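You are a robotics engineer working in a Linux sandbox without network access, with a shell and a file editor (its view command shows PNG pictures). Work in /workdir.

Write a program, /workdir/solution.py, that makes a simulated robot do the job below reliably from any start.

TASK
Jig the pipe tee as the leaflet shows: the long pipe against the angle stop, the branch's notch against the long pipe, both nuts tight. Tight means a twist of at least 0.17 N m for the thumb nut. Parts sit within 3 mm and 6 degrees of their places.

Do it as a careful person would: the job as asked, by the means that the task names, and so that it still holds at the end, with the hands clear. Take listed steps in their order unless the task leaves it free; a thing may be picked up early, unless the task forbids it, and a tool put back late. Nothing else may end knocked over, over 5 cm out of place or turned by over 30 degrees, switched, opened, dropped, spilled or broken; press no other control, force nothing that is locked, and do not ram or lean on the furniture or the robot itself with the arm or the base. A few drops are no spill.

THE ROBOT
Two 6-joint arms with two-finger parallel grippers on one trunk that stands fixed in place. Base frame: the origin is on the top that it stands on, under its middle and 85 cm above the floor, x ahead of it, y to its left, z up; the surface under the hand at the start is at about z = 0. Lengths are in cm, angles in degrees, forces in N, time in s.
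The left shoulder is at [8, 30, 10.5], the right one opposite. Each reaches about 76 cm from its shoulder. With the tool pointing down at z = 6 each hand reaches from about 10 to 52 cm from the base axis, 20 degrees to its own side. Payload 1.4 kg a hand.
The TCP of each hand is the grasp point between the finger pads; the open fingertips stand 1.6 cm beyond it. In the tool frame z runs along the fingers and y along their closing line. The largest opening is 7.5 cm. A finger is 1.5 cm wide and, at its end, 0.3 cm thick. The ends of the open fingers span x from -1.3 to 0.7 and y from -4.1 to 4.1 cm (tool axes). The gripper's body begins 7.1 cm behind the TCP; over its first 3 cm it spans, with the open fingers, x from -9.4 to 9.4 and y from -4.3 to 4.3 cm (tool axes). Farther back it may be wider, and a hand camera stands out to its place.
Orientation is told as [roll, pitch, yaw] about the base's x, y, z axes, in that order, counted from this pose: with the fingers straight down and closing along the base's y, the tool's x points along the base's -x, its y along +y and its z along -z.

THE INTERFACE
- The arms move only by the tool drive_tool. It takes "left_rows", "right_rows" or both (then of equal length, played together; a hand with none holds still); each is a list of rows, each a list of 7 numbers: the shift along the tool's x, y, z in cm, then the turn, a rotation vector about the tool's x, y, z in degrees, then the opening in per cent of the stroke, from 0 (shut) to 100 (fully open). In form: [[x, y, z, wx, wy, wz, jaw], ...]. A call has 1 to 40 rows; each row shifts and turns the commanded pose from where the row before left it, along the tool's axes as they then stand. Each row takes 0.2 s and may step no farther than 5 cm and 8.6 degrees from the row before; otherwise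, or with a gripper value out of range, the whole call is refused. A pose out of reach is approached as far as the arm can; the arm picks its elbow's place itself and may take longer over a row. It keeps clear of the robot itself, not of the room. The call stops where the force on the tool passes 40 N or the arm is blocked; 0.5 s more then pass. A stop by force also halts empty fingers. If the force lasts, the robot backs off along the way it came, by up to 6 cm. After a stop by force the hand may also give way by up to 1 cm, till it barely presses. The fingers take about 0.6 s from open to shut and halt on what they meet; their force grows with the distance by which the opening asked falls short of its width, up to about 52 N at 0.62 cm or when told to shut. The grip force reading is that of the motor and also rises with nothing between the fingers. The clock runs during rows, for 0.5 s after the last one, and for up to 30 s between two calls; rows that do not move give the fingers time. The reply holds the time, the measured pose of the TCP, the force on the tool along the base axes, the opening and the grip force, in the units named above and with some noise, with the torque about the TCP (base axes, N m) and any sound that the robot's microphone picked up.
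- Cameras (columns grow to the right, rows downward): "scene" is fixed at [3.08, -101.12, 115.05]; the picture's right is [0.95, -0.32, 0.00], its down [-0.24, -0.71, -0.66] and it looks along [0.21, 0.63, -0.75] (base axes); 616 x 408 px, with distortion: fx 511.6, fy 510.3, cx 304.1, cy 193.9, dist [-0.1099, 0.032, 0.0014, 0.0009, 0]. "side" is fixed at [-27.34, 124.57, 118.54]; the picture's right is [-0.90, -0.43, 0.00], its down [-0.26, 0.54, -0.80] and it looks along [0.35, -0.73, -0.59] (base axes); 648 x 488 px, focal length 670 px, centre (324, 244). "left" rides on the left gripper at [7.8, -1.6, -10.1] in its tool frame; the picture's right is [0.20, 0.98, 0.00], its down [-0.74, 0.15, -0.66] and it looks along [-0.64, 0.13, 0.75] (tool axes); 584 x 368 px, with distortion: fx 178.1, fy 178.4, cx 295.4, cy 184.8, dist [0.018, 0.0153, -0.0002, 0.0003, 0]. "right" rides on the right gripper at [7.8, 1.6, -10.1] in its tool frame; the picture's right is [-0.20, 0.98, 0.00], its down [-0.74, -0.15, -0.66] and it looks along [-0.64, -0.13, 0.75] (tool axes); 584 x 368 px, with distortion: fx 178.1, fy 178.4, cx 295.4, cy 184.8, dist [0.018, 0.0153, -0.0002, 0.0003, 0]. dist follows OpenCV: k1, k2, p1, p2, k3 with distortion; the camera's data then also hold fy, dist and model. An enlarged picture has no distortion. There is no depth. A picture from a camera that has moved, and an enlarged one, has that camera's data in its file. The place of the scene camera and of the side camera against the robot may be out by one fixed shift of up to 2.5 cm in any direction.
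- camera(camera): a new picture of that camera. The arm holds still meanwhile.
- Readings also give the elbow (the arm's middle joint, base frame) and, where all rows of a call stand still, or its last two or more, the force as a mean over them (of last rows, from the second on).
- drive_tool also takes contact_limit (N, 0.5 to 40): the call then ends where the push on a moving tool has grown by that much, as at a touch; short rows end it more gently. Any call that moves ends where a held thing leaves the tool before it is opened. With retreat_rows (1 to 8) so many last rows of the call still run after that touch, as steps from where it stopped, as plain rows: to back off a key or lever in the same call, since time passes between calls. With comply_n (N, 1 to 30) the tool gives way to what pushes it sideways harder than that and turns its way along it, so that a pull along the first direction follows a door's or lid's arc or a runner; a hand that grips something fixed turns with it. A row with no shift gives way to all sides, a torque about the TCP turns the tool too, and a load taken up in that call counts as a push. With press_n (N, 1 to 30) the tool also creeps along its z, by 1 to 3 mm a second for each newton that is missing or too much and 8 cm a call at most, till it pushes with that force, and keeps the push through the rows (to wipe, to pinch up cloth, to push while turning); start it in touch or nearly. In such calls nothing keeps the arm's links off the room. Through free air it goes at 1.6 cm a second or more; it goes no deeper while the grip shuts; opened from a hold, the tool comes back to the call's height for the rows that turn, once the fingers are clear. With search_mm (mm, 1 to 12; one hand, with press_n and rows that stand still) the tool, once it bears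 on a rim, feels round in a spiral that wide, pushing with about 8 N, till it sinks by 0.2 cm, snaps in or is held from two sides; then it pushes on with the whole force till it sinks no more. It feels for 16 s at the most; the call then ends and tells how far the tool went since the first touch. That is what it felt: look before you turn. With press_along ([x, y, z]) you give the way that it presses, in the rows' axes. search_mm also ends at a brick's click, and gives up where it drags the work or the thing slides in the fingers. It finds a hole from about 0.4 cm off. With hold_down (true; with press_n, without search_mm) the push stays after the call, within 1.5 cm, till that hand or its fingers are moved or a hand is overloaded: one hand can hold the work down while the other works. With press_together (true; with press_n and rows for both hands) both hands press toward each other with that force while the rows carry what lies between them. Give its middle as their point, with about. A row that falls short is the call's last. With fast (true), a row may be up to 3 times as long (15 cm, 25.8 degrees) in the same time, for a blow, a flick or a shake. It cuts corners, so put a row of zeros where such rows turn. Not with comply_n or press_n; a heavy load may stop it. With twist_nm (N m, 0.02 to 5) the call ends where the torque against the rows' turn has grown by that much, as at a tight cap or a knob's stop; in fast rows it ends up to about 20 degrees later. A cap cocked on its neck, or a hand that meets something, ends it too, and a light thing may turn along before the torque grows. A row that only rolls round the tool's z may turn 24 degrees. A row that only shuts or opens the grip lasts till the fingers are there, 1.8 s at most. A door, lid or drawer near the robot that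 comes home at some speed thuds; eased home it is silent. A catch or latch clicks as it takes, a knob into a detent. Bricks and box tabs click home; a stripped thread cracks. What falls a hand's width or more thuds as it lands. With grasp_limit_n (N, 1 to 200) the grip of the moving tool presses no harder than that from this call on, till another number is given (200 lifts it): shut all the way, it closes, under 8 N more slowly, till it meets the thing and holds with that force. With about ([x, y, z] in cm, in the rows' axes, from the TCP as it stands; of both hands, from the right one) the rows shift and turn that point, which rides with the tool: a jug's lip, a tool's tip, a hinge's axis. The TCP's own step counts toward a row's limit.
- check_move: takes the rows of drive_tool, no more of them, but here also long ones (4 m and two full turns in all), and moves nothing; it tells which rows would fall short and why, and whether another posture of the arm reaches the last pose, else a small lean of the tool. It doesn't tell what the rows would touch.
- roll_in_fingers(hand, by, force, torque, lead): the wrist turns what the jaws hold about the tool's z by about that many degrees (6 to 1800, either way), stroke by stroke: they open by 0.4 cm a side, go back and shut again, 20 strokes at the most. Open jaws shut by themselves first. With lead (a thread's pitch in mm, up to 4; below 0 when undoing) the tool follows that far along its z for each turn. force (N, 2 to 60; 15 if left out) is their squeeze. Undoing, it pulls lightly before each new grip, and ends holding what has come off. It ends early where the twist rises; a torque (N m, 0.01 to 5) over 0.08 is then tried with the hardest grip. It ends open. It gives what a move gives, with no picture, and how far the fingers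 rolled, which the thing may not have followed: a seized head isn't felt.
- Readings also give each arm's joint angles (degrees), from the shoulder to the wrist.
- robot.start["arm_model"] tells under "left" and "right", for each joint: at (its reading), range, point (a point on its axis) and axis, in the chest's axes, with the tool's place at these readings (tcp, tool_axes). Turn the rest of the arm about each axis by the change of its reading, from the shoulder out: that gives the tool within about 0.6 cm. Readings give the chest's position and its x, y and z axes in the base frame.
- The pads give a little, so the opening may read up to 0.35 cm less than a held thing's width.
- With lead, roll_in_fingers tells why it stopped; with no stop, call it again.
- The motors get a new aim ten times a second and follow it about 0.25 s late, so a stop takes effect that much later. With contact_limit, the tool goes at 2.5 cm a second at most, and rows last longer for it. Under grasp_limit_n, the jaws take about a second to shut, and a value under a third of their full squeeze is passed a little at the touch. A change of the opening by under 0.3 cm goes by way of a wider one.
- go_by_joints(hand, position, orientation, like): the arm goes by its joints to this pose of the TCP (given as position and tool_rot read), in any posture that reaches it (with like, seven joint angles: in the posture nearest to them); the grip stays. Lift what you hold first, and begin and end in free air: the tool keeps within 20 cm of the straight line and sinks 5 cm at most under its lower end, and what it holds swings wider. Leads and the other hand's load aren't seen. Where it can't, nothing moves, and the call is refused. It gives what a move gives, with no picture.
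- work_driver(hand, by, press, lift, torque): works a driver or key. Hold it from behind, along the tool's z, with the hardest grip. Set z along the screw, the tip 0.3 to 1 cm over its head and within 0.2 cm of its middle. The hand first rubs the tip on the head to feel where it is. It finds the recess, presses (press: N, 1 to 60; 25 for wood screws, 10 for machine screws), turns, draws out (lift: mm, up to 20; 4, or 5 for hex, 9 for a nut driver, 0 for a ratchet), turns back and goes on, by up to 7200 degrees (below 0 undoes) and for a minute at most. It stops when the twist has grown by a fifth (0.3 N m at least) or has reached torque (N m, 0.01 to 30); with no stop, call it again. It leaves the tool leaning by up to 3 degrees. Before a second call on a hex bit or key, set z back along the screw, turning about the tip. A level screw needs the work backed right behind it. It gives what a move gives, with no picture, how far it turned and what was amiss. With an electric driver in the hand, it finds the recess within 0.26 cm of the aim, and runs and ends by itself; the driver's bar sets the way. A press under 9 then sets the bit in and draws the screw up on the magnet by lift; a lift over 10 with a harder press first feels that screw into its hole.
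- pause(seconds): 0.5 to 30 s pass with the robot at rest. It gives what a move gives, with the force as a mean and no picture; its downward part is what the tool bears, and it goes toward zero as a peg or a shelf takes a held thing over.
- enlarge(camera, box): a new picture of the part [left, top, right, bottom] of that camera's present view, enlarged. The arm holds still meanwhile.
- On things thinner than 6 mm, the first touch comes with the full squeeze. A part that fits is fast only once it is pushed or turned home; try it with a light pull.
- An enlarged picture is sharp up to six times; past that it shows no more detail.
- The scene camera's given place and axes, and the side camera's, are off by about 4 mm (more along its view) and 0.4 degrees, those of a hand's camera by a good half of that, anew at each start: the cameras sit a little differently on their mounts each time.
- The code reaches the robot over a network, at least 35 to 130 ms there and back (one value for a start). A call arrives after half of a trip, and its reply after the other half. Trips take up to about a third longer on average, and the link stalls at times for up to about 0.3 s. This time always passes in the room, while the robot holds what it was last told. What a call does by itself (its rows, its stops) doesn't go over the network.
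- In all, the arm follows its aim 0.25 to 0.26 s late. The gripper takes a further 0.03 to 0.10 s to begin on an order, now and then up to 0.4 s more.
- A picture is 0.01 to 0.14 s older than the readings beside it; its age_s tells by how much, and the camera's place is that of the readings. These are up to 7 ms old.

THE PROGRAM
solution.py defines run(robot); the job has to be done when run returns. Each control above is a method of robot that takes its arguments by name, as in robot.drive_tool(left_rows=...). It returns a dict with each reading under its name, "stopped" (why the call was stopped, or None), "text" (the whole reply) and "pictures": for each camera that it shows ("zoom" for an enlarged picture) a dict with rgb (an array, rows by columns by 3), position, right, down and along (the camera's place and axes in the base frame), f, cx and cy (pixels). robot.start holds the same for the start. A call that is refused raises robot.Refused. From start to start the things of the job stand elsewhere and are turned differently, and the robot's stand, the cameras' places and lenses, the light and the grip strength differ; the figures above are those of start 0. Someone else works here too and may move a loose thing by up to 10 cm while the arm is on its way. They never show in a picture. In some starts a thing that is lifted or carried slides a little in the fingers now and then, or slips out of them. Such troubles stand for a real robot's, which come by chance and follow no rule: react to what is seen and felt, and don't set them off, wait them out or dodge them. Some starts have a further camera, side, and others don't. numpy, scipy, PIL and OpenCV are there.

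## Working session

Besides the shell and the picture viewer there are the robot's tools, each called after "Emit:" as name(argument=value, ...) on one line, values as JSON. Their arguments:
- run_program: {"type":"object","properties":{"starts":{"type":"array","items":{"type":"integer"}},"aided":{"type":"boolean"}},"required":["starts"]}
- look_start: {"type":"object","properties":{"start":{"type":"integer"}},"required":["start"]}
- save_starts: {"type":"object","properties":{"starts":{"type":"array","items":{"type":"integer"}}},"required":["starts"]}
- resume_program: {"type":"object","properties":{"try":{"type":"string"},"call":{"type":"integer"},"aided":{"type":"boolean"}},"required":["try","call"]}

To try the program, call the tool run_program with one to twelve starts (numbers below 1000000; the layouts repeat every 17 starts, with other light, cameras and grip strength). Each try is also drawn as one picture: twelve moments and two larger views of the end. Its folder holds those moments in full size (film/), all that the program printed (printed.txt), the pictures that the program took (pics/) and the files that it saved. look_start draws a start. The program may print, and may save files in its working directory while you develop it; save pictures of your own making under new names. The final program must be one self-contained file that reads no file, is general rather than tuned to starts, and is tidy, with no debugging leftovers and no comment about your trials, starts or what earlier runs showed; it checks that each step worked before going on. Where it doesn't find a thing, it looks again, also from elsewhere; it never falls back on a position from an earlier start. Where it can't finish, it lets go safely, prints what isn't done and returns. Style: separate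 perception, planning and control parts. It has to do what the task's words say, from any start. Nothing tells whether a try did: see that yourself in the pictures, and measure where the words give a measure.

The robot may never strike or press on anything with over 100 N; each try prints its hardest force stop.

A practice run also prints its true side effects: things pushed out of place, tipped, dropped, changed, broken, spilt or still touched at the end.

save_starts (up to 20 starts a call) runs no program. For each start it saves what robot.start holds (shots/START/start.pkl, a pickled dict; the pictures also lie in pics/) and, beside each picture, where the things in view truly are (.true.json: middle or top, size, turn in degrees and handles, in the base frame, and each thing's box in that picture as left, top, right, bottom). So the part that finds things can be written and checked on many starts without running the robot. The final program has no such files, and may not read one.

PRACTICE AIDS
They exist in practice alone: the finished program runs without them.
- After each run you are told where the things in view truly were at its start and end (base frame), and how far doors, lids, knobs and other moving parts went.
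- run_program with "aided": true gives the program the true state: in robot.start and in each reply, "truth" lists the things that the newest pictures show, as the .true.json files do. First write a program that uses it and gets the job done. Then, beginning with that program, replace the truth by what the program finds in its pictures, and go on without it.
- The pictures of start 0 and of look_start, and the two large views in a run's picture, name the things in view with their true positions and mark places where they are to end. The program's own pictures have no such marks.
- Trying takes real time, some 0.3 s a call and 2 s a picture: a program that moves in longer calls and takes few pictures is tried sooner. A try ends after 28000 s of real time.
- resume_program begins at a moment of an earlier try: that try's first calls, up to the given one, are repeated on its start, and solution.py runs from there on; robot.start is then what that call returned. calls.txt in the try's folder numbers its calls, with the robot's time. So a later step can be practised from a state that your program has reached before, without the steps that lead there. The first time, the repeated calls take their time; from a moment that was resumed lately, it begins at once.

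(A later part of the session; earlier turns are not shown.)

```bash
cd /workdir && cat src/d_vision.py src/e_calibration.py
```

```text
# ============================================================================
# Perception
# ============================================================================

COLOURS = {  # hue (degrees) and its tolerance, least saturation, least brightness
    "blue": (216, 24, 0.42, 0.10),
    "orange": (18, 12, 0.58, 0.16),
    "red": (358, 14, 0.48, 0.16),
    "yellow": (52, 15, 0.28, 0.22),
    "brass": (42, 17, 0.36, 0.10),
    "wood": (35, 18, 0.20, 0.20),
}


def colour_map(rgb, name):
    """How much each pixel looks like the named colour, from 0 to 1; for "bright", the brightness's logarithm."""
    hue, saturation, value = cv2.split(cv2.cvtColor(rgb, cv2.COLOR_RGB2HSV))
    if name == "bright":
        return np.log(value + 0.06)
    if name == "steel":
        return (1 - colour_map(rgb, "wood")) * ramp(value, 0.08, 0.2)
    middle, tolerance, least_saturation, least_value = COLOURS[name]
    off = np.abs((hue - middle + 180) % 360 - 180)
    share = (ramp(off, tolerance + 3, tolerance - 3) * ramp(value, least_value * 0.6, least_value * 1.4)
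             * ramp(saturation, least_saturation - 0.08, least_saturation + 0.08))
    if name == "yellow":
        share *= np.maximum(ramp(saturation, 0.46, 0.6), ramp(hue, 43, 48))
    if name == "brass":  # it is like wood, but stronger or yellower
        wood = (off < 15) & (saturation > 0.25) & (saturation < 0.48) & (value > 0.3) & (value < 0.95)
        if wood.mean() > 0.05:
            share *= np.maximum(ramp(saturation - np.median(saturation[wood]), 0.05, 0.11),
                                ramp(hue - np.median(hue[wood]), 3, 6))
    if name in ("yellow", "brass"):  # overexposed, these turn pale and greenish, and at last white
        pale = ramp(hue, 43, 48) * ramp(hue, 85, 75) * ramp(saturation, 0.02, 0.10)
        share = np.maximum(share, ramp(value, 0.88, 0.96) * np.maximum(pale, 0.45 * ramp(saturation, 0.08, 0.03)))
    return share.astype(np.float32)


def told_pose(picture):
    axes = np.c_[picture["right"], picture["down"], picture["along"]]
    return frame(Rotation.from_matrix(axes).as_matrix(), picture["position"])


def camera_matrix(picture):
    return np.array([[picture["f"], 0, picture["cx"] - 0.5],
                     [0, picture.get("fy", picture["f"]), picture["cy"] - 0.5], [0, 0, 1]])


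class View:
    """A picture without distortion, with its camera's pose and the solids that ride along with the camera."""

    def __init__(self, picture, pose=None, riders=()):
        matrix = camera_matrix(picture)
        self.focal, self.centre = np.diag(matrix)[:2], matrix[:2, 2]
        self.pose = told_pose(picture) if pose is None else pose
        self.riders = [solid.at(inverse(self.pose)) for solid in riders]
        rgb = np.ascontiguousarray(picture["rgb"], np.uint8)
        self.size = np.array(rgb.shape[1::-1])
        self.valid = np.pad(np.ones(self.size[::-1] - 6, np.float32), 3)
        if np.any(picture.get("dist", 0)):
            maps = cv2.initUndistortRectifyMap(matrix, np.array(picture["dist"], float), None, matrix,
                                               rgb.shape[1::-1], cv2.CV_32FC1)
            rgb = cv2.remap(rgb, *maps, cv2.INTER_CUBIC, borderMode=cv2.BORDER_REPLICATE)
            self.valid *= cv2.remap(self.valid, *maps, cv2.INTER_NEAREST)
        self.rgb = cv2.GaussianBlur(rgb.astype(np.float32) / 255, (0, 0), 0.7)
        self.maps = {}

    @property
    def eye(self):
        return self.pose[:3, 3]

    def placed(self, pose):
        """The same picture, taken to be from another pose."""
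        other = copy.copy(self)
        other.pose = pose
        return other

    def project(self, points):
        local = apply(inverse(self.pose), points)
        depth = local[..., 2]
        return local[..., :2] / np.maximum(depth, 0.05)[..., None] * self.focal + self.centre, depth

    def local_rays(self, pixels):
        flat = (np.asarray(pixels, float) - self.centre) / self.focal
        return np.concatenate([flat, np.ones_like(flat[..., :1])], -1)

    def on_level(self, pixels, z):
        rays = self.local_rays(pixels) @ self.pose[:3, :3].T
        return self.eye + rays * ((z - self.eye[2]) / np.minimum(rays[..., 2:], -1e-3))

    @staticmethod
    def read(image, pixels):
        flat = np.clip(pixels, -1, 5000).astype(np.float32).reshape(-1, pixels.shape[-2], 2)
        values = cv2.remap(image, flat[..., 0], flat[..., 1], cv2.INTER_LINEAR, borderMode=cv2.BORDER_REPLICATE)
        return values.reshape(pixels.shape[:-1] + image.shape[2:])

    def in_sight(self, points, hiders=()):
        pixels, depth = self.project(points)
        seen = (depth > 2) & (self.read(self.valid, pixels) > 0.99)
        local = apply(inverse(self.pose), points)
        for solids, eye, ends in ((self.riders, np.zeros(3), local), (hiders, self.eye, points)):
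            for solid in solids:
                seen[seen] = ~solid.blocks(eye, ends[seen], 0.08)
        return seen

    def colour(self, name):
        if name not in self.maps:
            self.maps[name] = colour_map(self.rgb, name)
        return self.maps[name]

    def free(self):
        """Where the picture shows the room rather than the hand."""
        if "free" not in self.maps:
            small = self.size // 4
            pixels = (lattice(range(small[0]), range(small[1]), [0])[:, :2] + 0.5) * self.size / small - 0.5
            ends, hidden = 40 * self.local_rays(pixels), np.zeros(len(pixels), bool)
            for solid in self.riders:
                hidden |= solid.blocks(np.zeros(3), ends, 0.2)
            shown = (~hidden).reshape(small).T.astype(np.float32)
            self.maps["free"] = self.valid * (cv2.resize(shown, self.rgb.shape[1::-1]) > 0.9)
        return self.maps["free"]

    def sample(self, colour, points):
        """The colour's map at an array of world points, and whether the picture shows each."""
        pixels, depth = self.project(points)
        return self.read(self.colour(colour), pixels), self.read(self.free(), pixels) * (depth > 2)


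class Fit:
    """The outcome of an edge fit: the pose, its information matrix, the share of the edges in sight that were found,
    and the number of edge points in sight."""

    def __init__(self, pose, information=np.zeros((6, 6)), support=0.0, count=0):
        self.pose, self.information, self.support, self.count = pose, information, support, count


def edge_evidence(view, shape, pose, colour, reach, pivot, hiders):
    """For each visible edge point: how a twist about the pivot moves it across the edge (pixels),
    where there are edges in the picture within reach (cm), and how likely each is."""
    eye = apply(inverse(pose), view.eye)
    points, tangents, outward = shape.samples(eye)
    keep = view.in_sight(apply(pose, points), hiders)
    for solid in shape.solids:
        keep[keep] = ~solid.blocks(eye, points[keep])
    keep &= norm(np.cross(tangents, unit(points - eye))) > 0.15
    points, tangents, outward = points[keep], tangents[keep], outward[keep]
    if len(points) < 4:
        return None
    across = unit(np.cross(tangents, points - eye))
    outside = np.sign(np.sum(outward * across, 1))
    if shape.painted:
        covered = [np.any([solid.blocks(eye, eye + 3 * (points + side * 0.09 * across - eye), 0.0)
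                           for solid in shape.painted], 0) for side in (-1, 1)]
        outside = covered[0].astype(float) - covered[1]

    world = apply(pose, points)
    pixels, depth = view.project(world)
    along = unit(view.project(apply(pose, points + 0.01 * tangents))[0] - pixels)
    normal = np.c_[-along[:, 1], along[:, 0]]
    normal *= np.sign(np.sum((view.project(apply(pose, points + 0.01 * across))[0] - pixels) * normal, 1))[:, None]
    scale = view.focal[0] / depth
    pull = np.c_[normal * view.focal, -np.sum(normal * (pixels - view.centre), 1)] / depth[:, None]
    pull = pull @ view.pose[:3, :3].T
    jacobian = np.c_[pull, np.cross(world - pivot, pull)]

    half = int(np.clip(np.ceil(reach * np.percentile(scale, 80)), 3, 45)) + 2
    steps = np.arange(-half, half + 1)
    spread = np.clip(0.05 * scale, 0.7, 2.0)[:, None] * along
    lines = pixels[:, None] + steps[:, None] * normal[:, None]
    lines = np.stack([lines - spread[:, None], lines, lines + spread[:, None]])
    profile = view.read(view.rgb, lines).mean(0)
    change = np.gradient(profile, axis=1)
    slope = norm(change)
    if colour == "bright":
        slope *= change.sum(2) * outside[:, None] <= 0
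    contrast = slope / (norm(profile) * 0.025 + 0.012)
    likely = contrast ** 2 / (contrast ** 2 + 1.5)
    tint = np.pad(view.read(view.colour(colour), lines).mean(0), ((0, 0), (2, 2)), "edge")
    drop = (tint[:, :-4] - tint[:, 4:]) * outside[:, None]
    plain = 0.75 if colour == "steel" else 0.12  # steel mirrors what is around it, so its colour tells little
    likely *= np.where(outside[:, None] != 0, plain + (1 - plain) * ramp(drop, 0.0, 0.5), 0.6)
    before, here, after = slope[:, :-2], slope[:, 1:-1], slope[:, 2:]
    peak = (here > before) & (here >= after) & np.all((lines[1] > 0) & (lines[1] < view.size - 1), -1)[:, 1:-1]
    offsets = steps[1:-1] + 0.5 * (before - after) / np.minimum(before - 2 * here + after, -1e-9) * peak
    likely = likely[:, 1:-1] * peak * (np.abs(steps[1:-1]) <= np.maximum(reach * scale, 3)[:, None] + 1)
    best = np.argsort(-likely, 1)[:, :5]
    expected = np.where(outside != 0, 1.0, 0.6)
    return jacobian, np.take_along_axis(offsets, best, 1), np.take_along_axis(likely, best, 1), scale, expected


def prior_information(sigmas, axes=np.eye(4)):
    """Information matrix of a twist, from standard deviations in cm and degrees along a pose's axes."""
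    axes = np.kron(np.eye(2), axes[:3, :3])
    return axes @ np.diag((np.array(sigmas, float) * [1, 1, 1, DEG, DEG, DEG]) ** -2.0) @ axes.T


def fit_shape(views, shape, pose, colour, prior, reaches=(0.8, 0.3, 0.12), pivot=None, hiders=(), mean=None):
    """Fit a shape's pose to the edges in the views. The prior holds for a twist about the pivot from the mean pose."""
    mean = pose if mean is None else mean
    to_pivot = inverse(mean) @ frame(position=mean[:3, 3] if pivot is None else pivot)
    result = Fit(pose)
    for reach in reaches:
        handle = pose @ to_pivot
        found = [edge_evidence(view, shape, pose, colour, reach, handle[:3, 3], hiders) for view in views]
        found = [item for item in found if item]
        if not found:
            return Fit(pose)
        jacobian, offsets, likely, scale, expected = (np.concatenate(column) for column in zip(*found))
        strayed = difference(handle, mean @ to_pivot)
        noise = np.hypot(0.6, 0.02 * scale)
        twist = np.zeros(6)
        for width in np.geomspace(reach * 0.6, reach * 0.2, 8):
            sigma = np.maximum(width * scale, noise * 1.2)
            miss = offsets - (jacobian @ twist)[:, None]
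            share = likely * np.exp(-0.5 * (miss / sigma[:, None]) ** 2)
            share /= share.sum(1, keepdims=True) + 0.15
            weight = share.sum(1) / np.maximum(sigma * 0.6, noise) ** 2 / 4
            aim = np.sum(share * offsets, 1) / np.maximum(share.sum(1), 1e-9)
            information = jacobian.T @ (jacobian * weight[:, None])
            twist = np.linalg.solve(information + prior, jacobian.T @ (weight * aim) - prior @ strayed)
        pose = nudge(handle, twist) @ inverse(to_pivot)
        miss = (offsets - (jacobian @ twist)[:, None]) / (noise * 1.6)[:, None]
        support = np.max(likely * np.exp(-0.5 * miss ** 2), 1).sum() / expected.sum()
        result = Fit(pose, information, support, len(scale))
    return result


class Calibration:
    """Where an arm's tool and camera truly are for given readings, as learnt from its pictures of the plate.

    The unknowns: each joint's offset and its give under load, the camera's seat on the hand, and the arm's stand.
    """

    SIGMAS = np.r_[[3 * DEG] * 6, np.array([0.01, 0.3, 0.3, 0.6, 0.6, 0.01]) * DEG,
                   [0.2] * 3, [0.25 * DEG] * 3, 3.0, 3.0, 1.0, [0.3 * DEG] * 3]
    UNEXPLAINED = np.linalg.inv(prior_information((0.04, 0.04, 0.04, 0.12, 0.12, 0.12)))

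    def __init__(self, kinematics):
        self.kinematics = kinematics
        self.values = np.zeros(len(self.SIGMAS))
        self.sightings = []
        self.local = np.eye(4)  # what the latest picture adds for poses near it

    def stand(self, values):
        base = frame(position=self.kinematics.base)
        return nudge(base, values[18:]) @ inverse(base)

    @property
    def base(self):
        return apply(self.stand(self.values), self.kinematics.base)

    @property
    def camera_seat(self):
        return nudge(np.eye(4), self.values[12:18])

    def bend(self, joints, load):
        return self.values[:6] + self.values[6:12] * self.kinematics.torques(joints, load)

    def tool(self, joints, load):
        return self.local @ self.stand(self.values) @ self.kinematics.forward(joints + self.bend(joints, load))

    def joints(self, tools, load):
        """The joint readings that put the tool at these poses, and the degrees that each leaves to a limit."""
        true, reached = self.kinematics.solve(inverse(self.local @ self.stand(self.values)) @ tools)
        joints = true - self.bend(true - self.values[:6], load)
        return joints, np.where(reached, self.kinematics.margin(joints), -90.0)

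    def learn(self, joints, load, seen, information):
        """Take in a sighting: the pose that the plate's picture gives for the tool with the camera's seat."""
        spread = np.linalg.inv(information + prior_information((3, 3, 3, 10, 10, 10)))
        weight = np.linalg.cholesky(np.linalg.inv(spread + self.UNEXPLAINED)).T
        self.sightings.append((joints, self.kinematics.torques(joints, load), seen, weight))
        readings, torques, poses, weights = (np.array(column) for column in zip(*self.sightings))

        def misses(scaled):
            values = scaled * self.SIGMAS
            tools = self.stand(values) @ self.kinematics.forward(readings + values[:6] + values[6:12] * torques)
            return (weights @ difference(poses, tools @ nudge(np.eye(4), values[12:18]))[..., None])[..., 0]

        scaled = self.values / self.SIGMAS
        for turn in range(3):
            miss = misses(scaled)
            trust = (1 + (turn > 0) * np.sum(miss ** 2, 1, keepdims=True) / 40) ** -0.5
            slopes = np.array([((misses(scaled + 1e-4 * e) - miss) * trust).ravel() / 1e-4 for e in np.eye(len(scaled))])
            scaled -= np.linalg.solve(slopes @ slopes.T + np.eye(len(scaled)), slopes @ (miss * trust).ravel() + scaled)
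        self.values, self.local = scaled * self.SIGMAS, np.eye(4)
        model = self.tool(joints, load) @ self.camera_seat
        rest = self.UNEXPLAINED @ np.linalg.solve(self.UNEXPLAINED + spread, difference(seen, model))
        self.local = nudge(model, rest) @ inverse(model)
```

```bash
cd /workdir && cat src/f_search.py src/g_planning.py
```

```text
class Map:
    """A level grid on which pictures are laid out as seen from above."""

    def __init__(self, low, high, z, cell):
        xs, ys = (np.arange(a, b, cell) for a, b in zip(low[:2], high[:2]))
        self.cell, self.points = cell, np.stack(np.meshgrid(xs, ys, [z], indexing="ij"), -1)[:, :, 0]

    def kernel(self, reach):
        """The offsets (x, y, 0) of the cells around a cell."""
        steps = self.cell * np.arange(-int(reach / self.cell), int(reach / self.cell) + 1)
        return np.stack(np.meshgrid(steps, steps, [0], indexing="ij"), -1)[:, :, 0]

    def best(self, scores):
        index = np.unravel_index(np.argmax(scores), scores.shape)
        return scores[index], self.points[index]


def correlate(image, kernel):
    return cv2.filter2D(image.astype(np.float32), -1, kernel.astype(np.float32), borderType=cv2.BORDER_CONSTANT)


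def guess_plate(view, low, high, yaws):
    """The best match (score, pose) for the plate's pattern of dark holes, with its middle within the bounds."""
    chart = Map(np.subtract(low, 20), np.add(high, 20), PLATE_HEIGHT, 0.3)
    bright, seen = view.sample("bright", chart.points)
    around = cv2.morphologyEx(bright, cv2.MORPH_CLOSE, cv2.getStructuringElement(cv2.MORPH_ELLIPSE, (9, 9)))
    spots = ramp(cv2.blur(around - bright, (3, 3)), 0.2, 0.7) * ramp(around, -1.7, -1.2) * seen
    spots = cv2.GaussianBlur(cv2.dilate(spots, np.ones((2, 2))), (0, 0), 1.0) - cv2.blur(spots, (17, 17))
    grid = lattice(PITCH * (np.arange(6) - 2.5), PITCH * (np.arange(8) - 3.5), [0])
    weights = np.where(np.all(np.abs(grid) < (10, 15, 1), 1), 1.0, -0.5)
    within = np.all((chart.points[..., :2] >= low[:2]) & (chart.points[..., :2] <= high[:2]), -1)
    best = (-np.inf, None)
    for yaw in yaws:
        kernel = np.zeros((151, 151))
        kernel[tuple(np.round(apply(spin(Z, yaw), grid)[:, :2] / chart.cell + 75).astype(int).T)] = weights
        score, point = chart.best(correlate(spots, kernel) * within)
        if score > best[0]:
            best = (score, moved(spin(Z, yaw), point))
    return best


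def plate_guesses(view, tool, leans, low, high, yaws):
    """Poses at which the plate may appear to a hand's camera that leans by so many degrees, the likeliest first."""
    guesses = []
    for lean in lattice(leans, leans, [0]):
        error = swung(np.eye(4), tool[:3, 3], rot(lean * DEG))
        score, pose = guess_plate(view.placed(error @ view.pose), low, high, yaws)
        guesses.append((score, inverse(error) @ pose))
    return [pose for score, pose in sorted(guesses, key=lambda guess: -guess[0])]


def fit_plate(view, plate, tool, hiders=(), afresh=False):
    """Where the plate appears to a hand's camera; afresh, with no trust in the camera's pose."""
    starts, reaches = [plate], (0.5, 0.2, 0.1)
    if afresh:
        yaws = np.arctan2(plate[1, 0], plate[0, 0]) / DEG + np.arange(-6, 7, 3)
        starts = plate_guesses(view, tool, np.arange(-7.5, 8, 3), plate[:2, 3] - 7, plate[:2, 3] + 7, yaws)[:5]
        reaches = (1.2, 0.8, 0.5, 0.25, 0.1)
    prior = prior_information((0.8, 0.8, 0.8, 3, 3, 3))
    fits = [fit_shape([view], PLATE, start, "bright", prior, reaches, tool[:3, 3], hiders) for start in starts]
    return max(fits, key=lambda fit: fit.support)


def find_plate(view, tool):
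    """Roughly the plate's pose, but for a half turn, if it is anywhere in the view of a hand's camera."""
    ahead = view.on_level(view.centre * [1, 0.6], PLATE_HEIGHT)[:2]
    guess = plate_guesses(view, tool, (-4, 0, 4), ahead - 30, ahead + 30, np.arange(0, 180, 4))[0]
    fit = fit_plate(view, levelled(guess, PLATE_HEIGHT), tool, afresh=True)
    note("found", fit.support, fit.count, fit.pose[:3, 3], fit.pose[:3, 0])
    return levelled(fit.pose, PLATE_HEIGHT) if fit.support > 0.55 and fit.count > 300 else None


def orient_plate(views, plate):
    """The plate's pose or that half a turn from it, whichever has the studs where the views show them."""
    prior = prior_information((0.05, 0.05, 0.05, 0.2, 0.2, 0.2))
    supports = [fit_shape(views, PLATE_MARKS, pose, "bright", prior, (0.2,)).support for pose in plate @ HALF_TURNS]
    note("orient", supports)
    return plate @ HALF_TURNS[np.argmax(supports)]


def find_boards(views, low, high):
    """The poses of the wooden boards that the views show within the bounds."""
    chart = Map(low, high, 1.8, 0.5)
    total, wood = 1e-3, 0.0
    for view in views:
        share, seen = view.sample("wood", chart.points)
        weight = seen / norm(chart.points - view.eye) ** 2 * 400
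        total, wood = total + weight, wood + weight * (share + 0.4 * view.sample("steel", chart.points)[0] - 0.5)
    wood /= np.maximum(total, 0.2)
    boards, offsets = [], chart.kernel(18)
    while len(boards) < 3:
        guesses = []
        for yaw in range(0, 180, 4):
            inside = np.all(np.abs(apply(spin(Z, -yaw), offsets)) < (10, 13, 1), -1)
            score, point = chart.best(correlate(wood, inside / inside.sum()))
            guesses.append((score, moved(spin(Z, yaw), point)))
        score, pose = max(guesses, key=lambda guess: guess[0])
        if score < 0.08:
            break
        close = sorted(views, key=lambda view: -view.in_sight(apply(pose, BOARD.points)).sum() / norm(view.eye - pose[:3, 3]))
        prior = prior_information((2.5, 2.5, 0.3, 0.01, 0.01, 8))
        fits = [fit_shape(close[:6], BOARD, pose @ spin(Z, yaw), "wood", prior, (3.0, 2.0, 1.2, 0.6, 0.3))
                for yaw in (0, -10, 10, 90)]
        note("board", score, [round(fit.support, 2) for fit in fits])
        boards.append(max(fits, key=lambda fit: fit.support).pose)
        wood[np.all(np.abs(apply(inverse(boards[-1]), chart.points)) < (12, 15, 5), -1)] = -0.5
    return boards


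class Hull:
    """For each colour and each cell of a block of space, how well the views agree that the cell has that colour."""

    CELL, HEIGHT, PAD = 0.5, 11.0, 30

    def __init__(self, views, low, high, colours, slabs):
        axes = [np.arange(a, b, self.CELL) for a, b in zip((*low[:2], 0.25), (*high[:2], self.HEIGHT))]
        grid = np.stack(np.meshgrid(*axes, indexing="ij"), -1).astype(np.float32)
        self.origin = grid[0, 0, 0]
        total, sums = np.zeros(grid.shape[:3]), {colour: np.zeros(grid.shape[:3]) for colour in colours}
        low_down = grid[:, :, :int(PLATE_HEIGHT / self.CELL)]
        for view in views:
            pixels, depth = view.project(grid.reshape(len(grid), -1, 3))
            weight = (view.read(view.free(), pixels) * (depth > 2)).reshape(total.shape)
            weight *= np.maximum(view.eye[2] - grid[..., 2], 0) * 400 / norm(grid - view.eye) ** 3
            shown = weight[:, :, :low_down.shape[2]]
            for slab in slabs:
                near = (shown > 0) & np.all((low_down > slab.low - 5) & (low_down < slab.high + [5, 5, 0]), -1)
                shown[near] *= ~slab.blocks(view.eye, low_down[near], -0.2)
            total += weight
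            for colour in colours:
                sums[colour] += weight * view.read(view.colour(colour), pixels).reshape(total.shape)
        self.shares = {colour: (sums[colour] / (total + 0.15)).astype(np.float32) ** 2 for colour in colours}

    def guesses(self, kind):
        """Poses at which a part of this kind fills its colour's cells, with their scores, the best first."""
        share = self.shares[kind.colour]
        stands_out = ndimage.gaussian_filter(share, 1.0) - ndimage.gaussian_filter(share, 4.0)
        cells = np.argwhere(stands_out > max(0.03, np.partition(stands_out.ravel(), -5000)[-5000]))
        if not len(cells):
            return np.zeros(0), np.zeros((0, 4, 4))
        padded = np.pad(share, self.PAD)
        strides = np.array(padded.strides) // padded.itemsize
        anchor, points, weights = kind.shape.probes
        scores, poses = [], []
        for turn in kind.attitudes:
            offsets = np.round(apply(turn, points - anchor) / self.CELL).astype(int) @ strides
            score = padded.ravel()[((cells + self.PAD) @ strides)[:, None] + offsets] @ weights
            tried = moved(turn, self.origin + cells * self.CELL - apply(turn, anchor))
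            lowest = tried[:, 2, 3] + apply(turn, kind.shape.corners)[:, 2].min()
            score *= (lowest > -0.5) * (1 - 0.6 * ramp(lowest, 3.5, 7))
            best = np.argsort(-score)[:200]
            scores.append(score[best])
            poses.append(tried[best])
        scores, poses = np.concatenate(scores), np.concatenate(poses)
        order = np.argsort(-scores)
        return scores[order], poses[order]


def colour_fill(view, kind, pose, hiders):
    """How much of a part's picture has the part's colour."""
    core = apply(pose, kind.shape.core)
    core = core[view.in_sight(core, hiders)]
    return view.sample(kind.colour, core)[0].mean() if len(core) else 0.0


def best_views(views, kind, pose, hiders, count=4):
    """The views that show a part best."""
    core = apply(pose, kind.shape.core[:40])
    merits = [view.in_sight(core, hiders).mean() ** 2 * (view.eye - core[0])[2] / norm(view.eye - core[0]) ** 2
              for view in views]
    return [views[i] for i in np.argsort(merits)[::-1][:count] if merits[i] > 0.15 * max(merits)]


def examine(views, kind, pose, hiders):
    """Fit a part near a guessed pose to several views; gives how convincing that is, and the pose."""
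    if not views:
        return 0.0, pose
    pivot = apply(pose, kind.middle)
    prior = prior_information((0.6, 0.6, 0.4, 4, 4, 8)) + kind.stiffness(pose)
    pose = fit_shape(views, kind.shape, pose, kind.colour, prior, (0.9, 0.6, 0.4), pivot, hiders).pose
    prior = prior_information((0.15, 0.15, 0.15, 1, 1, 1))
    fits = [fit_shape([view], kind.shape, pose, kind.colour, prior, (0.35, 0.15), pivot, hiders) for view in views]
    merits = [fit.support * (0.5 + 0.5 * colour_fill(view, kind, fit.pose, hiders)) for fit, view in zip(fits, views)]
    counts = np.array([fit.count for fit in fits])
    return counts @ merits / max(counts.sum(), 0.6 * len(kind.shape.points)), pose


def find_parts(views, hull, kind, count, scene):
    """Up to so many parts of a kind that the scene does not hold yet, and the places of doubtful ones."""
    scores, poses = hull.guesses(kind)
    middles, found, doubtful = apply(poses, kind.middle), [], []

    def vacant(poses):
        core = apply(poses, kind.shape.core[:30])
        taken = [solid for part in scene.parts + [part for _, part in found] for solid in part.solids()]
        return ~overlap(core, scene.slabs(), -0.4) & ~overlap(core, taken, 0.4)

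    left = scores > 0.06
    for _ in range(count + 3):
        left[left] = vacant(poses[left])
        if not left.any() or sum(merit > 0.6 for merit, _ in found) >= count:
            break
        first = np.argmax(left)
        near = norm(middles - middles[first]) < 2.5
        hiders = nearby(scene.slabs() + scene.uprights(), middles[first], 16)
        chosen, tried = best_views(views, kind, poses[first], hiders), []
        for rest in kind.rests:
            rivals = left & near & (scores > 0.7 * scores[first]) & (poses[:, 2, :3] @ rest[2, :3] > 0.999)
            for _ in range(3):
                if rivals.any():
                    guess = poses[np.argmax(rivals)]
                    merit, pose = examine(chosen, kind, guess, hiders)
                    tried.append((merit * vacant(pose), pose))
                    rivals[rivals] = np.minimum(*(kind.unlike(poses[rivals], one) for one in (guess, pose))) > 1.3
        merit, pose = max(tried, key=lambda item: item[0])
        note("guess", kind, scores[first], [round(t[0], 2) for t in tried], apply(pose, kind.middle))
        if merit > 0.42:
            found.append((merit, Part(kind, pose)))
        else:
            doubtful.append(middles[first])
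        left &= ~near
    return [part for _, part in sorted(found, key=lambda item: -item[0])[:count]], doubtful


# ============================================================================
# Planning
# ============================================================================

def aimed(base, positions, tilt, roll=0.0, lean=0.0):
    """Tool poses that face away from an arm's base: tilted outward, leant sideways, rolled (degrees)."""
    positions = np.asarray(positions, float)
    heading = np.arctan2(positions[..., 1] - base[1], positions[..., 0] - base[0])
    turn = rotations(Z, heading) @ rotations(Y, -tilt * DEG) @ rotations(X, lean * DEG) @ rotations(Z, roll * DEG)
    return frame(turn @ TOOL_DOWN, positions)


class Space:
    """The room that one arm has to move in."""

    ROOMY = 2.0              # more clearance than this makes no difference
    UNKNOWN_HEIGHT = 7.5     # loose things that have not been seen are taken to be lower than this
    FURNITURE_HEIGHT = 22.0  # and so is whatever stands close around the work area
    BORDER = 6.0             # how far the hand may stick out of the work area

    def __init__(self, scene, arm, without=None):
        self.arm = arm
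        self.solids = scene.slabs() + scene.uprights(without or arm.held) + arm.obstacles()
        known = [slab.corners for slab in scene.slabs()] + [[part.middle for part in scene.parts]]
        known += [ring(12, 0, *one.calibration.base[:2]) for one in (arm, arm.partner)]
        self.bounds = ConvexHull(np.concatenate([points for points in known if len(points)])[:, :2]).equations

    def clearance(self, points, allowance):
        """For each row of points, the least room that any has beyond its allowance."""
        flat = points.reshape(-1, 3)
        room = np.minimum(flat[:, 2], self.ROOMY + 1)
        low, high = flat.min(0) - self.ROOMY - 1, flat.max(0) + self.ROOMY + 1
        for solid in self.solids:
            if np.all(solid.low < high) and np.all(solid.high > low):
                near = np.nonzero(flat[:, 2] < solid.high[2] + self.ROOMY + 1)[0]
                for axis in (1, 0):
                    along = flat[near, axis]
                    near = near[(along > solid.low[axis] - self.ROOMY - 1) & (along < solid.high[axis] + self.ROOMY + 1)]
                room[near] = np.minimum(room[near], solid.distance(flat[near]))
        return np.minimum((room.reshape(points.shape[:-1]) - allowance).min(-1), self.ROOMY)

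    def excursion(self, points):
        """For each row of points, how far the low ones stick out of the area in which the job's things stand."""
        beyond = (points[..., ::3, :2] @ self.bounds[:, :2].T + self.bounds[:, 2]).max(-1)
        return (beyond - 2 * np.maximum(points[..., ::3, 2] - self.FURNITURE_HEIGHT, 0)).max(-1)

    def arm_clearance(self, points, joints):
        """For each row of points, the room to the arm's own upper arm."""
        link = inverse(self.arm.shoulder(joints))
        local = points[..., ::3, :] @ np.swapaxes(link[..., :3, :3], -1, -2) + link[..., None, :3, 3]
        return self.arm.upper_arm.distance(local).min(-1) - 1.0

    def room(self, tools, joints):
        """For the hand as it is, with what it holds, at each pose: its clearance, lowest height and excursion."""
        points, allowance = self.arm.outline()
        points = apply(tools, points)
        clearance = np.minimum(self.clearance(points, allowance), self.arm_clearance(points, joints))
        return clearance, points[..., 2].min(-1), self.excursion(points)


def tucked(arm, heading):
    """Joint angles for the arm drawn in and facing a heading, with a wide view of the table before it."""
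    base = arm.kinematics.base
    return arm.kinematics.solve(aimed(base, base + rot(heading * Z) @ [17, 0, 21.5], 20))[0]


def raised(arm, tool, height):
    """Joint angles for the tool raised by a height, tilted outward as little as the wrist needs for that."""
    outward = unit((tool[:3, 3] - arm.calibration.base) * [1, 1, 0])
    top = moved(tool, height * Z)
    joints, margins = arm.solve(swung(top, top[:3, 3], rotations(np.cross(outward, Z), np.arange(0, 60, 2.5) * DEG)))
    return joints[np.argmax(np.minimum(margins, 3))]


def detours(arm, goal):
    """Lists of postures to go by on the way to a goal, the shortest ways first."""
    heights = (0, 3, 6, 10, 15)
    ups = [{height: [raised(arm, tool, height)] if height else [] for height in heights} for tool in (arm.tool, goal)]
    for first, last in sorted(itertools.product(heights, repeat=2), key=sum):
        yield ups[0][first] + ups[1][last]
    random = np.random.default_rng(0)
    for first, last in random.choice(heights[1:], (80, 2)):
        middle = (ups[0][first][0] + ups[1][last][0]) / 2 + random.normal(0, (15, 12, 12, 12, 8, 50)) * DEG
        if arm.kinematics.margin(middle) > 3:
            yield ups[0][first] + [middle] + ups[1][last]


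def plan_path(space, end):
    """A row of tool poses from where the arm is to a posture that keeps clear of things, or the best that there is."""
    arm = space.arm
    goal = arm.forward(end)
    best = (-np.inf, None)
    for detour in detours(arm, goal):
        corners = [arm.joints, *(arm.kinematics.eased(joints, 4) for joints in detour), end]
        legs = [np.linspace(a, b, 40, endpoint=False) for a, b in zip(corners, corners[1:])]
        joints = paced(arm, np.r_[np.concatenate(legs), [end]])
        tools = arm.forward(np.r_[joints[:1], arm.kinematics.eased(joints[1:], 2)])
        room, lowest, excursion = space.room(tools, joints)
        away = [tools[:, :3, 3] - tools[i, :3, 3] for i in (0, -1)]
        needed = np.min([room[i] - 0.15 + 0.2 * norm(offset) for i, offset in zip((0, -1), away)], 0)
        floor = np.min([lowest[i] - 1.0 + 0.8 * norm(offset[:, :2]) for i, offset in zip((0, -1), away)], 0)
        spare = min((room - np.minimum(needed, 1.6)).min(), (lowest - np.minimum(floor, space.UNKNOWN_HEIGHT)).min(),
                    (max(space.BORDER, excursion[0], excursion[-1]) + 1 - excursion.max()) / 3)
        if spare > best[0]:
            best = (spare, tools)
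        if spare >= 0:
            break
    if best[0] < 0:  # DEV
        note("path", best[0], arm.tool[:3, 3], goal[:3, 3])  # DEV
    if best[0] < -1.0:
        raise Trouble("no free path")
    return best[1]


def paced(arm, joints):
    """Postures along a dense path, one for each row of a move: within a row's limits, and slow at both ends."""
    tools = arm.forward(joints)
    distance, angle = gap(tools[1:], tools[:-1])
    rows = np.r_[0, np.cumsum(np.maximum(distance / 3.0, angle / 7.8) + 1e-6)]
    count = int(np.ceil(rows[-1])) + 2
    speeds = np.minimum(np.minimum(np.arange(count), np.arange(count)[::-1]) * 0.35 + 0.35, 1)
    marks = np.r_[0, np.cumsum(speeds)] * rows[-1] / speeds.sum()
    return np.stack([np.interp(marks, rows, column) for column in joints.T], -1)


def plan_views(space, targets, count, seed=0, heights=(13, 20), taken=()):
    """Postures from which the hand's camera sees the target points well and from different sides."""
    arm, random = space.arm, np.random.default_rng(seed)
    size = 2500
    positions = targets.mean(0) + random.uniform(-24, 24, (size, 3))
    positions[:, 2] = random.uniform(*heights, size)
    tools = aimed(arm.calibration.base, positions, *random.uniform((-10, -100, -22), (35, 100, 22), (size, 3)).T)
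    joints, margins = arm.solve(tools)
    tools, joints = tools[margins > 5], joints[margins > 5]
    if not len(tools):
        return []
    cameras = tools @ arm.mount
    local = apply(inverse(cameras), targets)
    pixels = local[..., :2] / np.maximum(local[..., 2:], 0.05) * arm.view.focal + arm.view.centre
    height = cameras[:, None, 2, 3] - targets[:, 2]
    quality = arm.view.read(cv2.erode(arm.view.free(), np.ones((25, 25))), pixels) * (local[..., 2] > 2)
    quality = quality * np.sqrt(np.maximum(height, 0)) / norm(local) ** 1.5
    keep = np.argsort(-quality.sum(1))[:400]
    room, _, excursion = space.room(tools[keep], joints[keep])
    fits = (room > 1.5) & (excursion < space.BORDER - 2)
    joints, cameras, quality = (array[keep[fits]] for array in (joints, cameras, quality))
    if not len(joints):
        return []
    for row, link, camera in zip(quality, inverse(arm.shoulder(joints)), cameras):
        row *= ~arm.upper_arm.blocks(apply(link, camera[:3, 3]), apply(link, targets), 0.5)
    need, chosen = np.ones_like(quality), []
    for eye in taken:
        need *= 1 - 0.8 * np.exp(-(norm(cameras[:, None, :3, 3] - eye) / 10) ** 2)
    for _ in range(count):
        best = np.argmax((quality * need).sum(1))
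        chosen.append(best)
        apart = (norm(cameras[:, :3, 3] - cameras[best, :3, 3]) / 16) ** 2 + (norm(joints - joints[best]) / 2.0) ** 2
        need *= 1 - ramp(quality[best], 0, 0.7 * quality.max()) * (0.35 + 0.65 * np.exp(-apart))[:, None]
    order, at = [], arm.joints
    while chosen:
        order.append(min(chosen, key=lambda i: np.abs(joints[i] - at).max()))
        chosen.remove(order[-1])
        at = joints[order[-1]]
    return list(joints[order])
```

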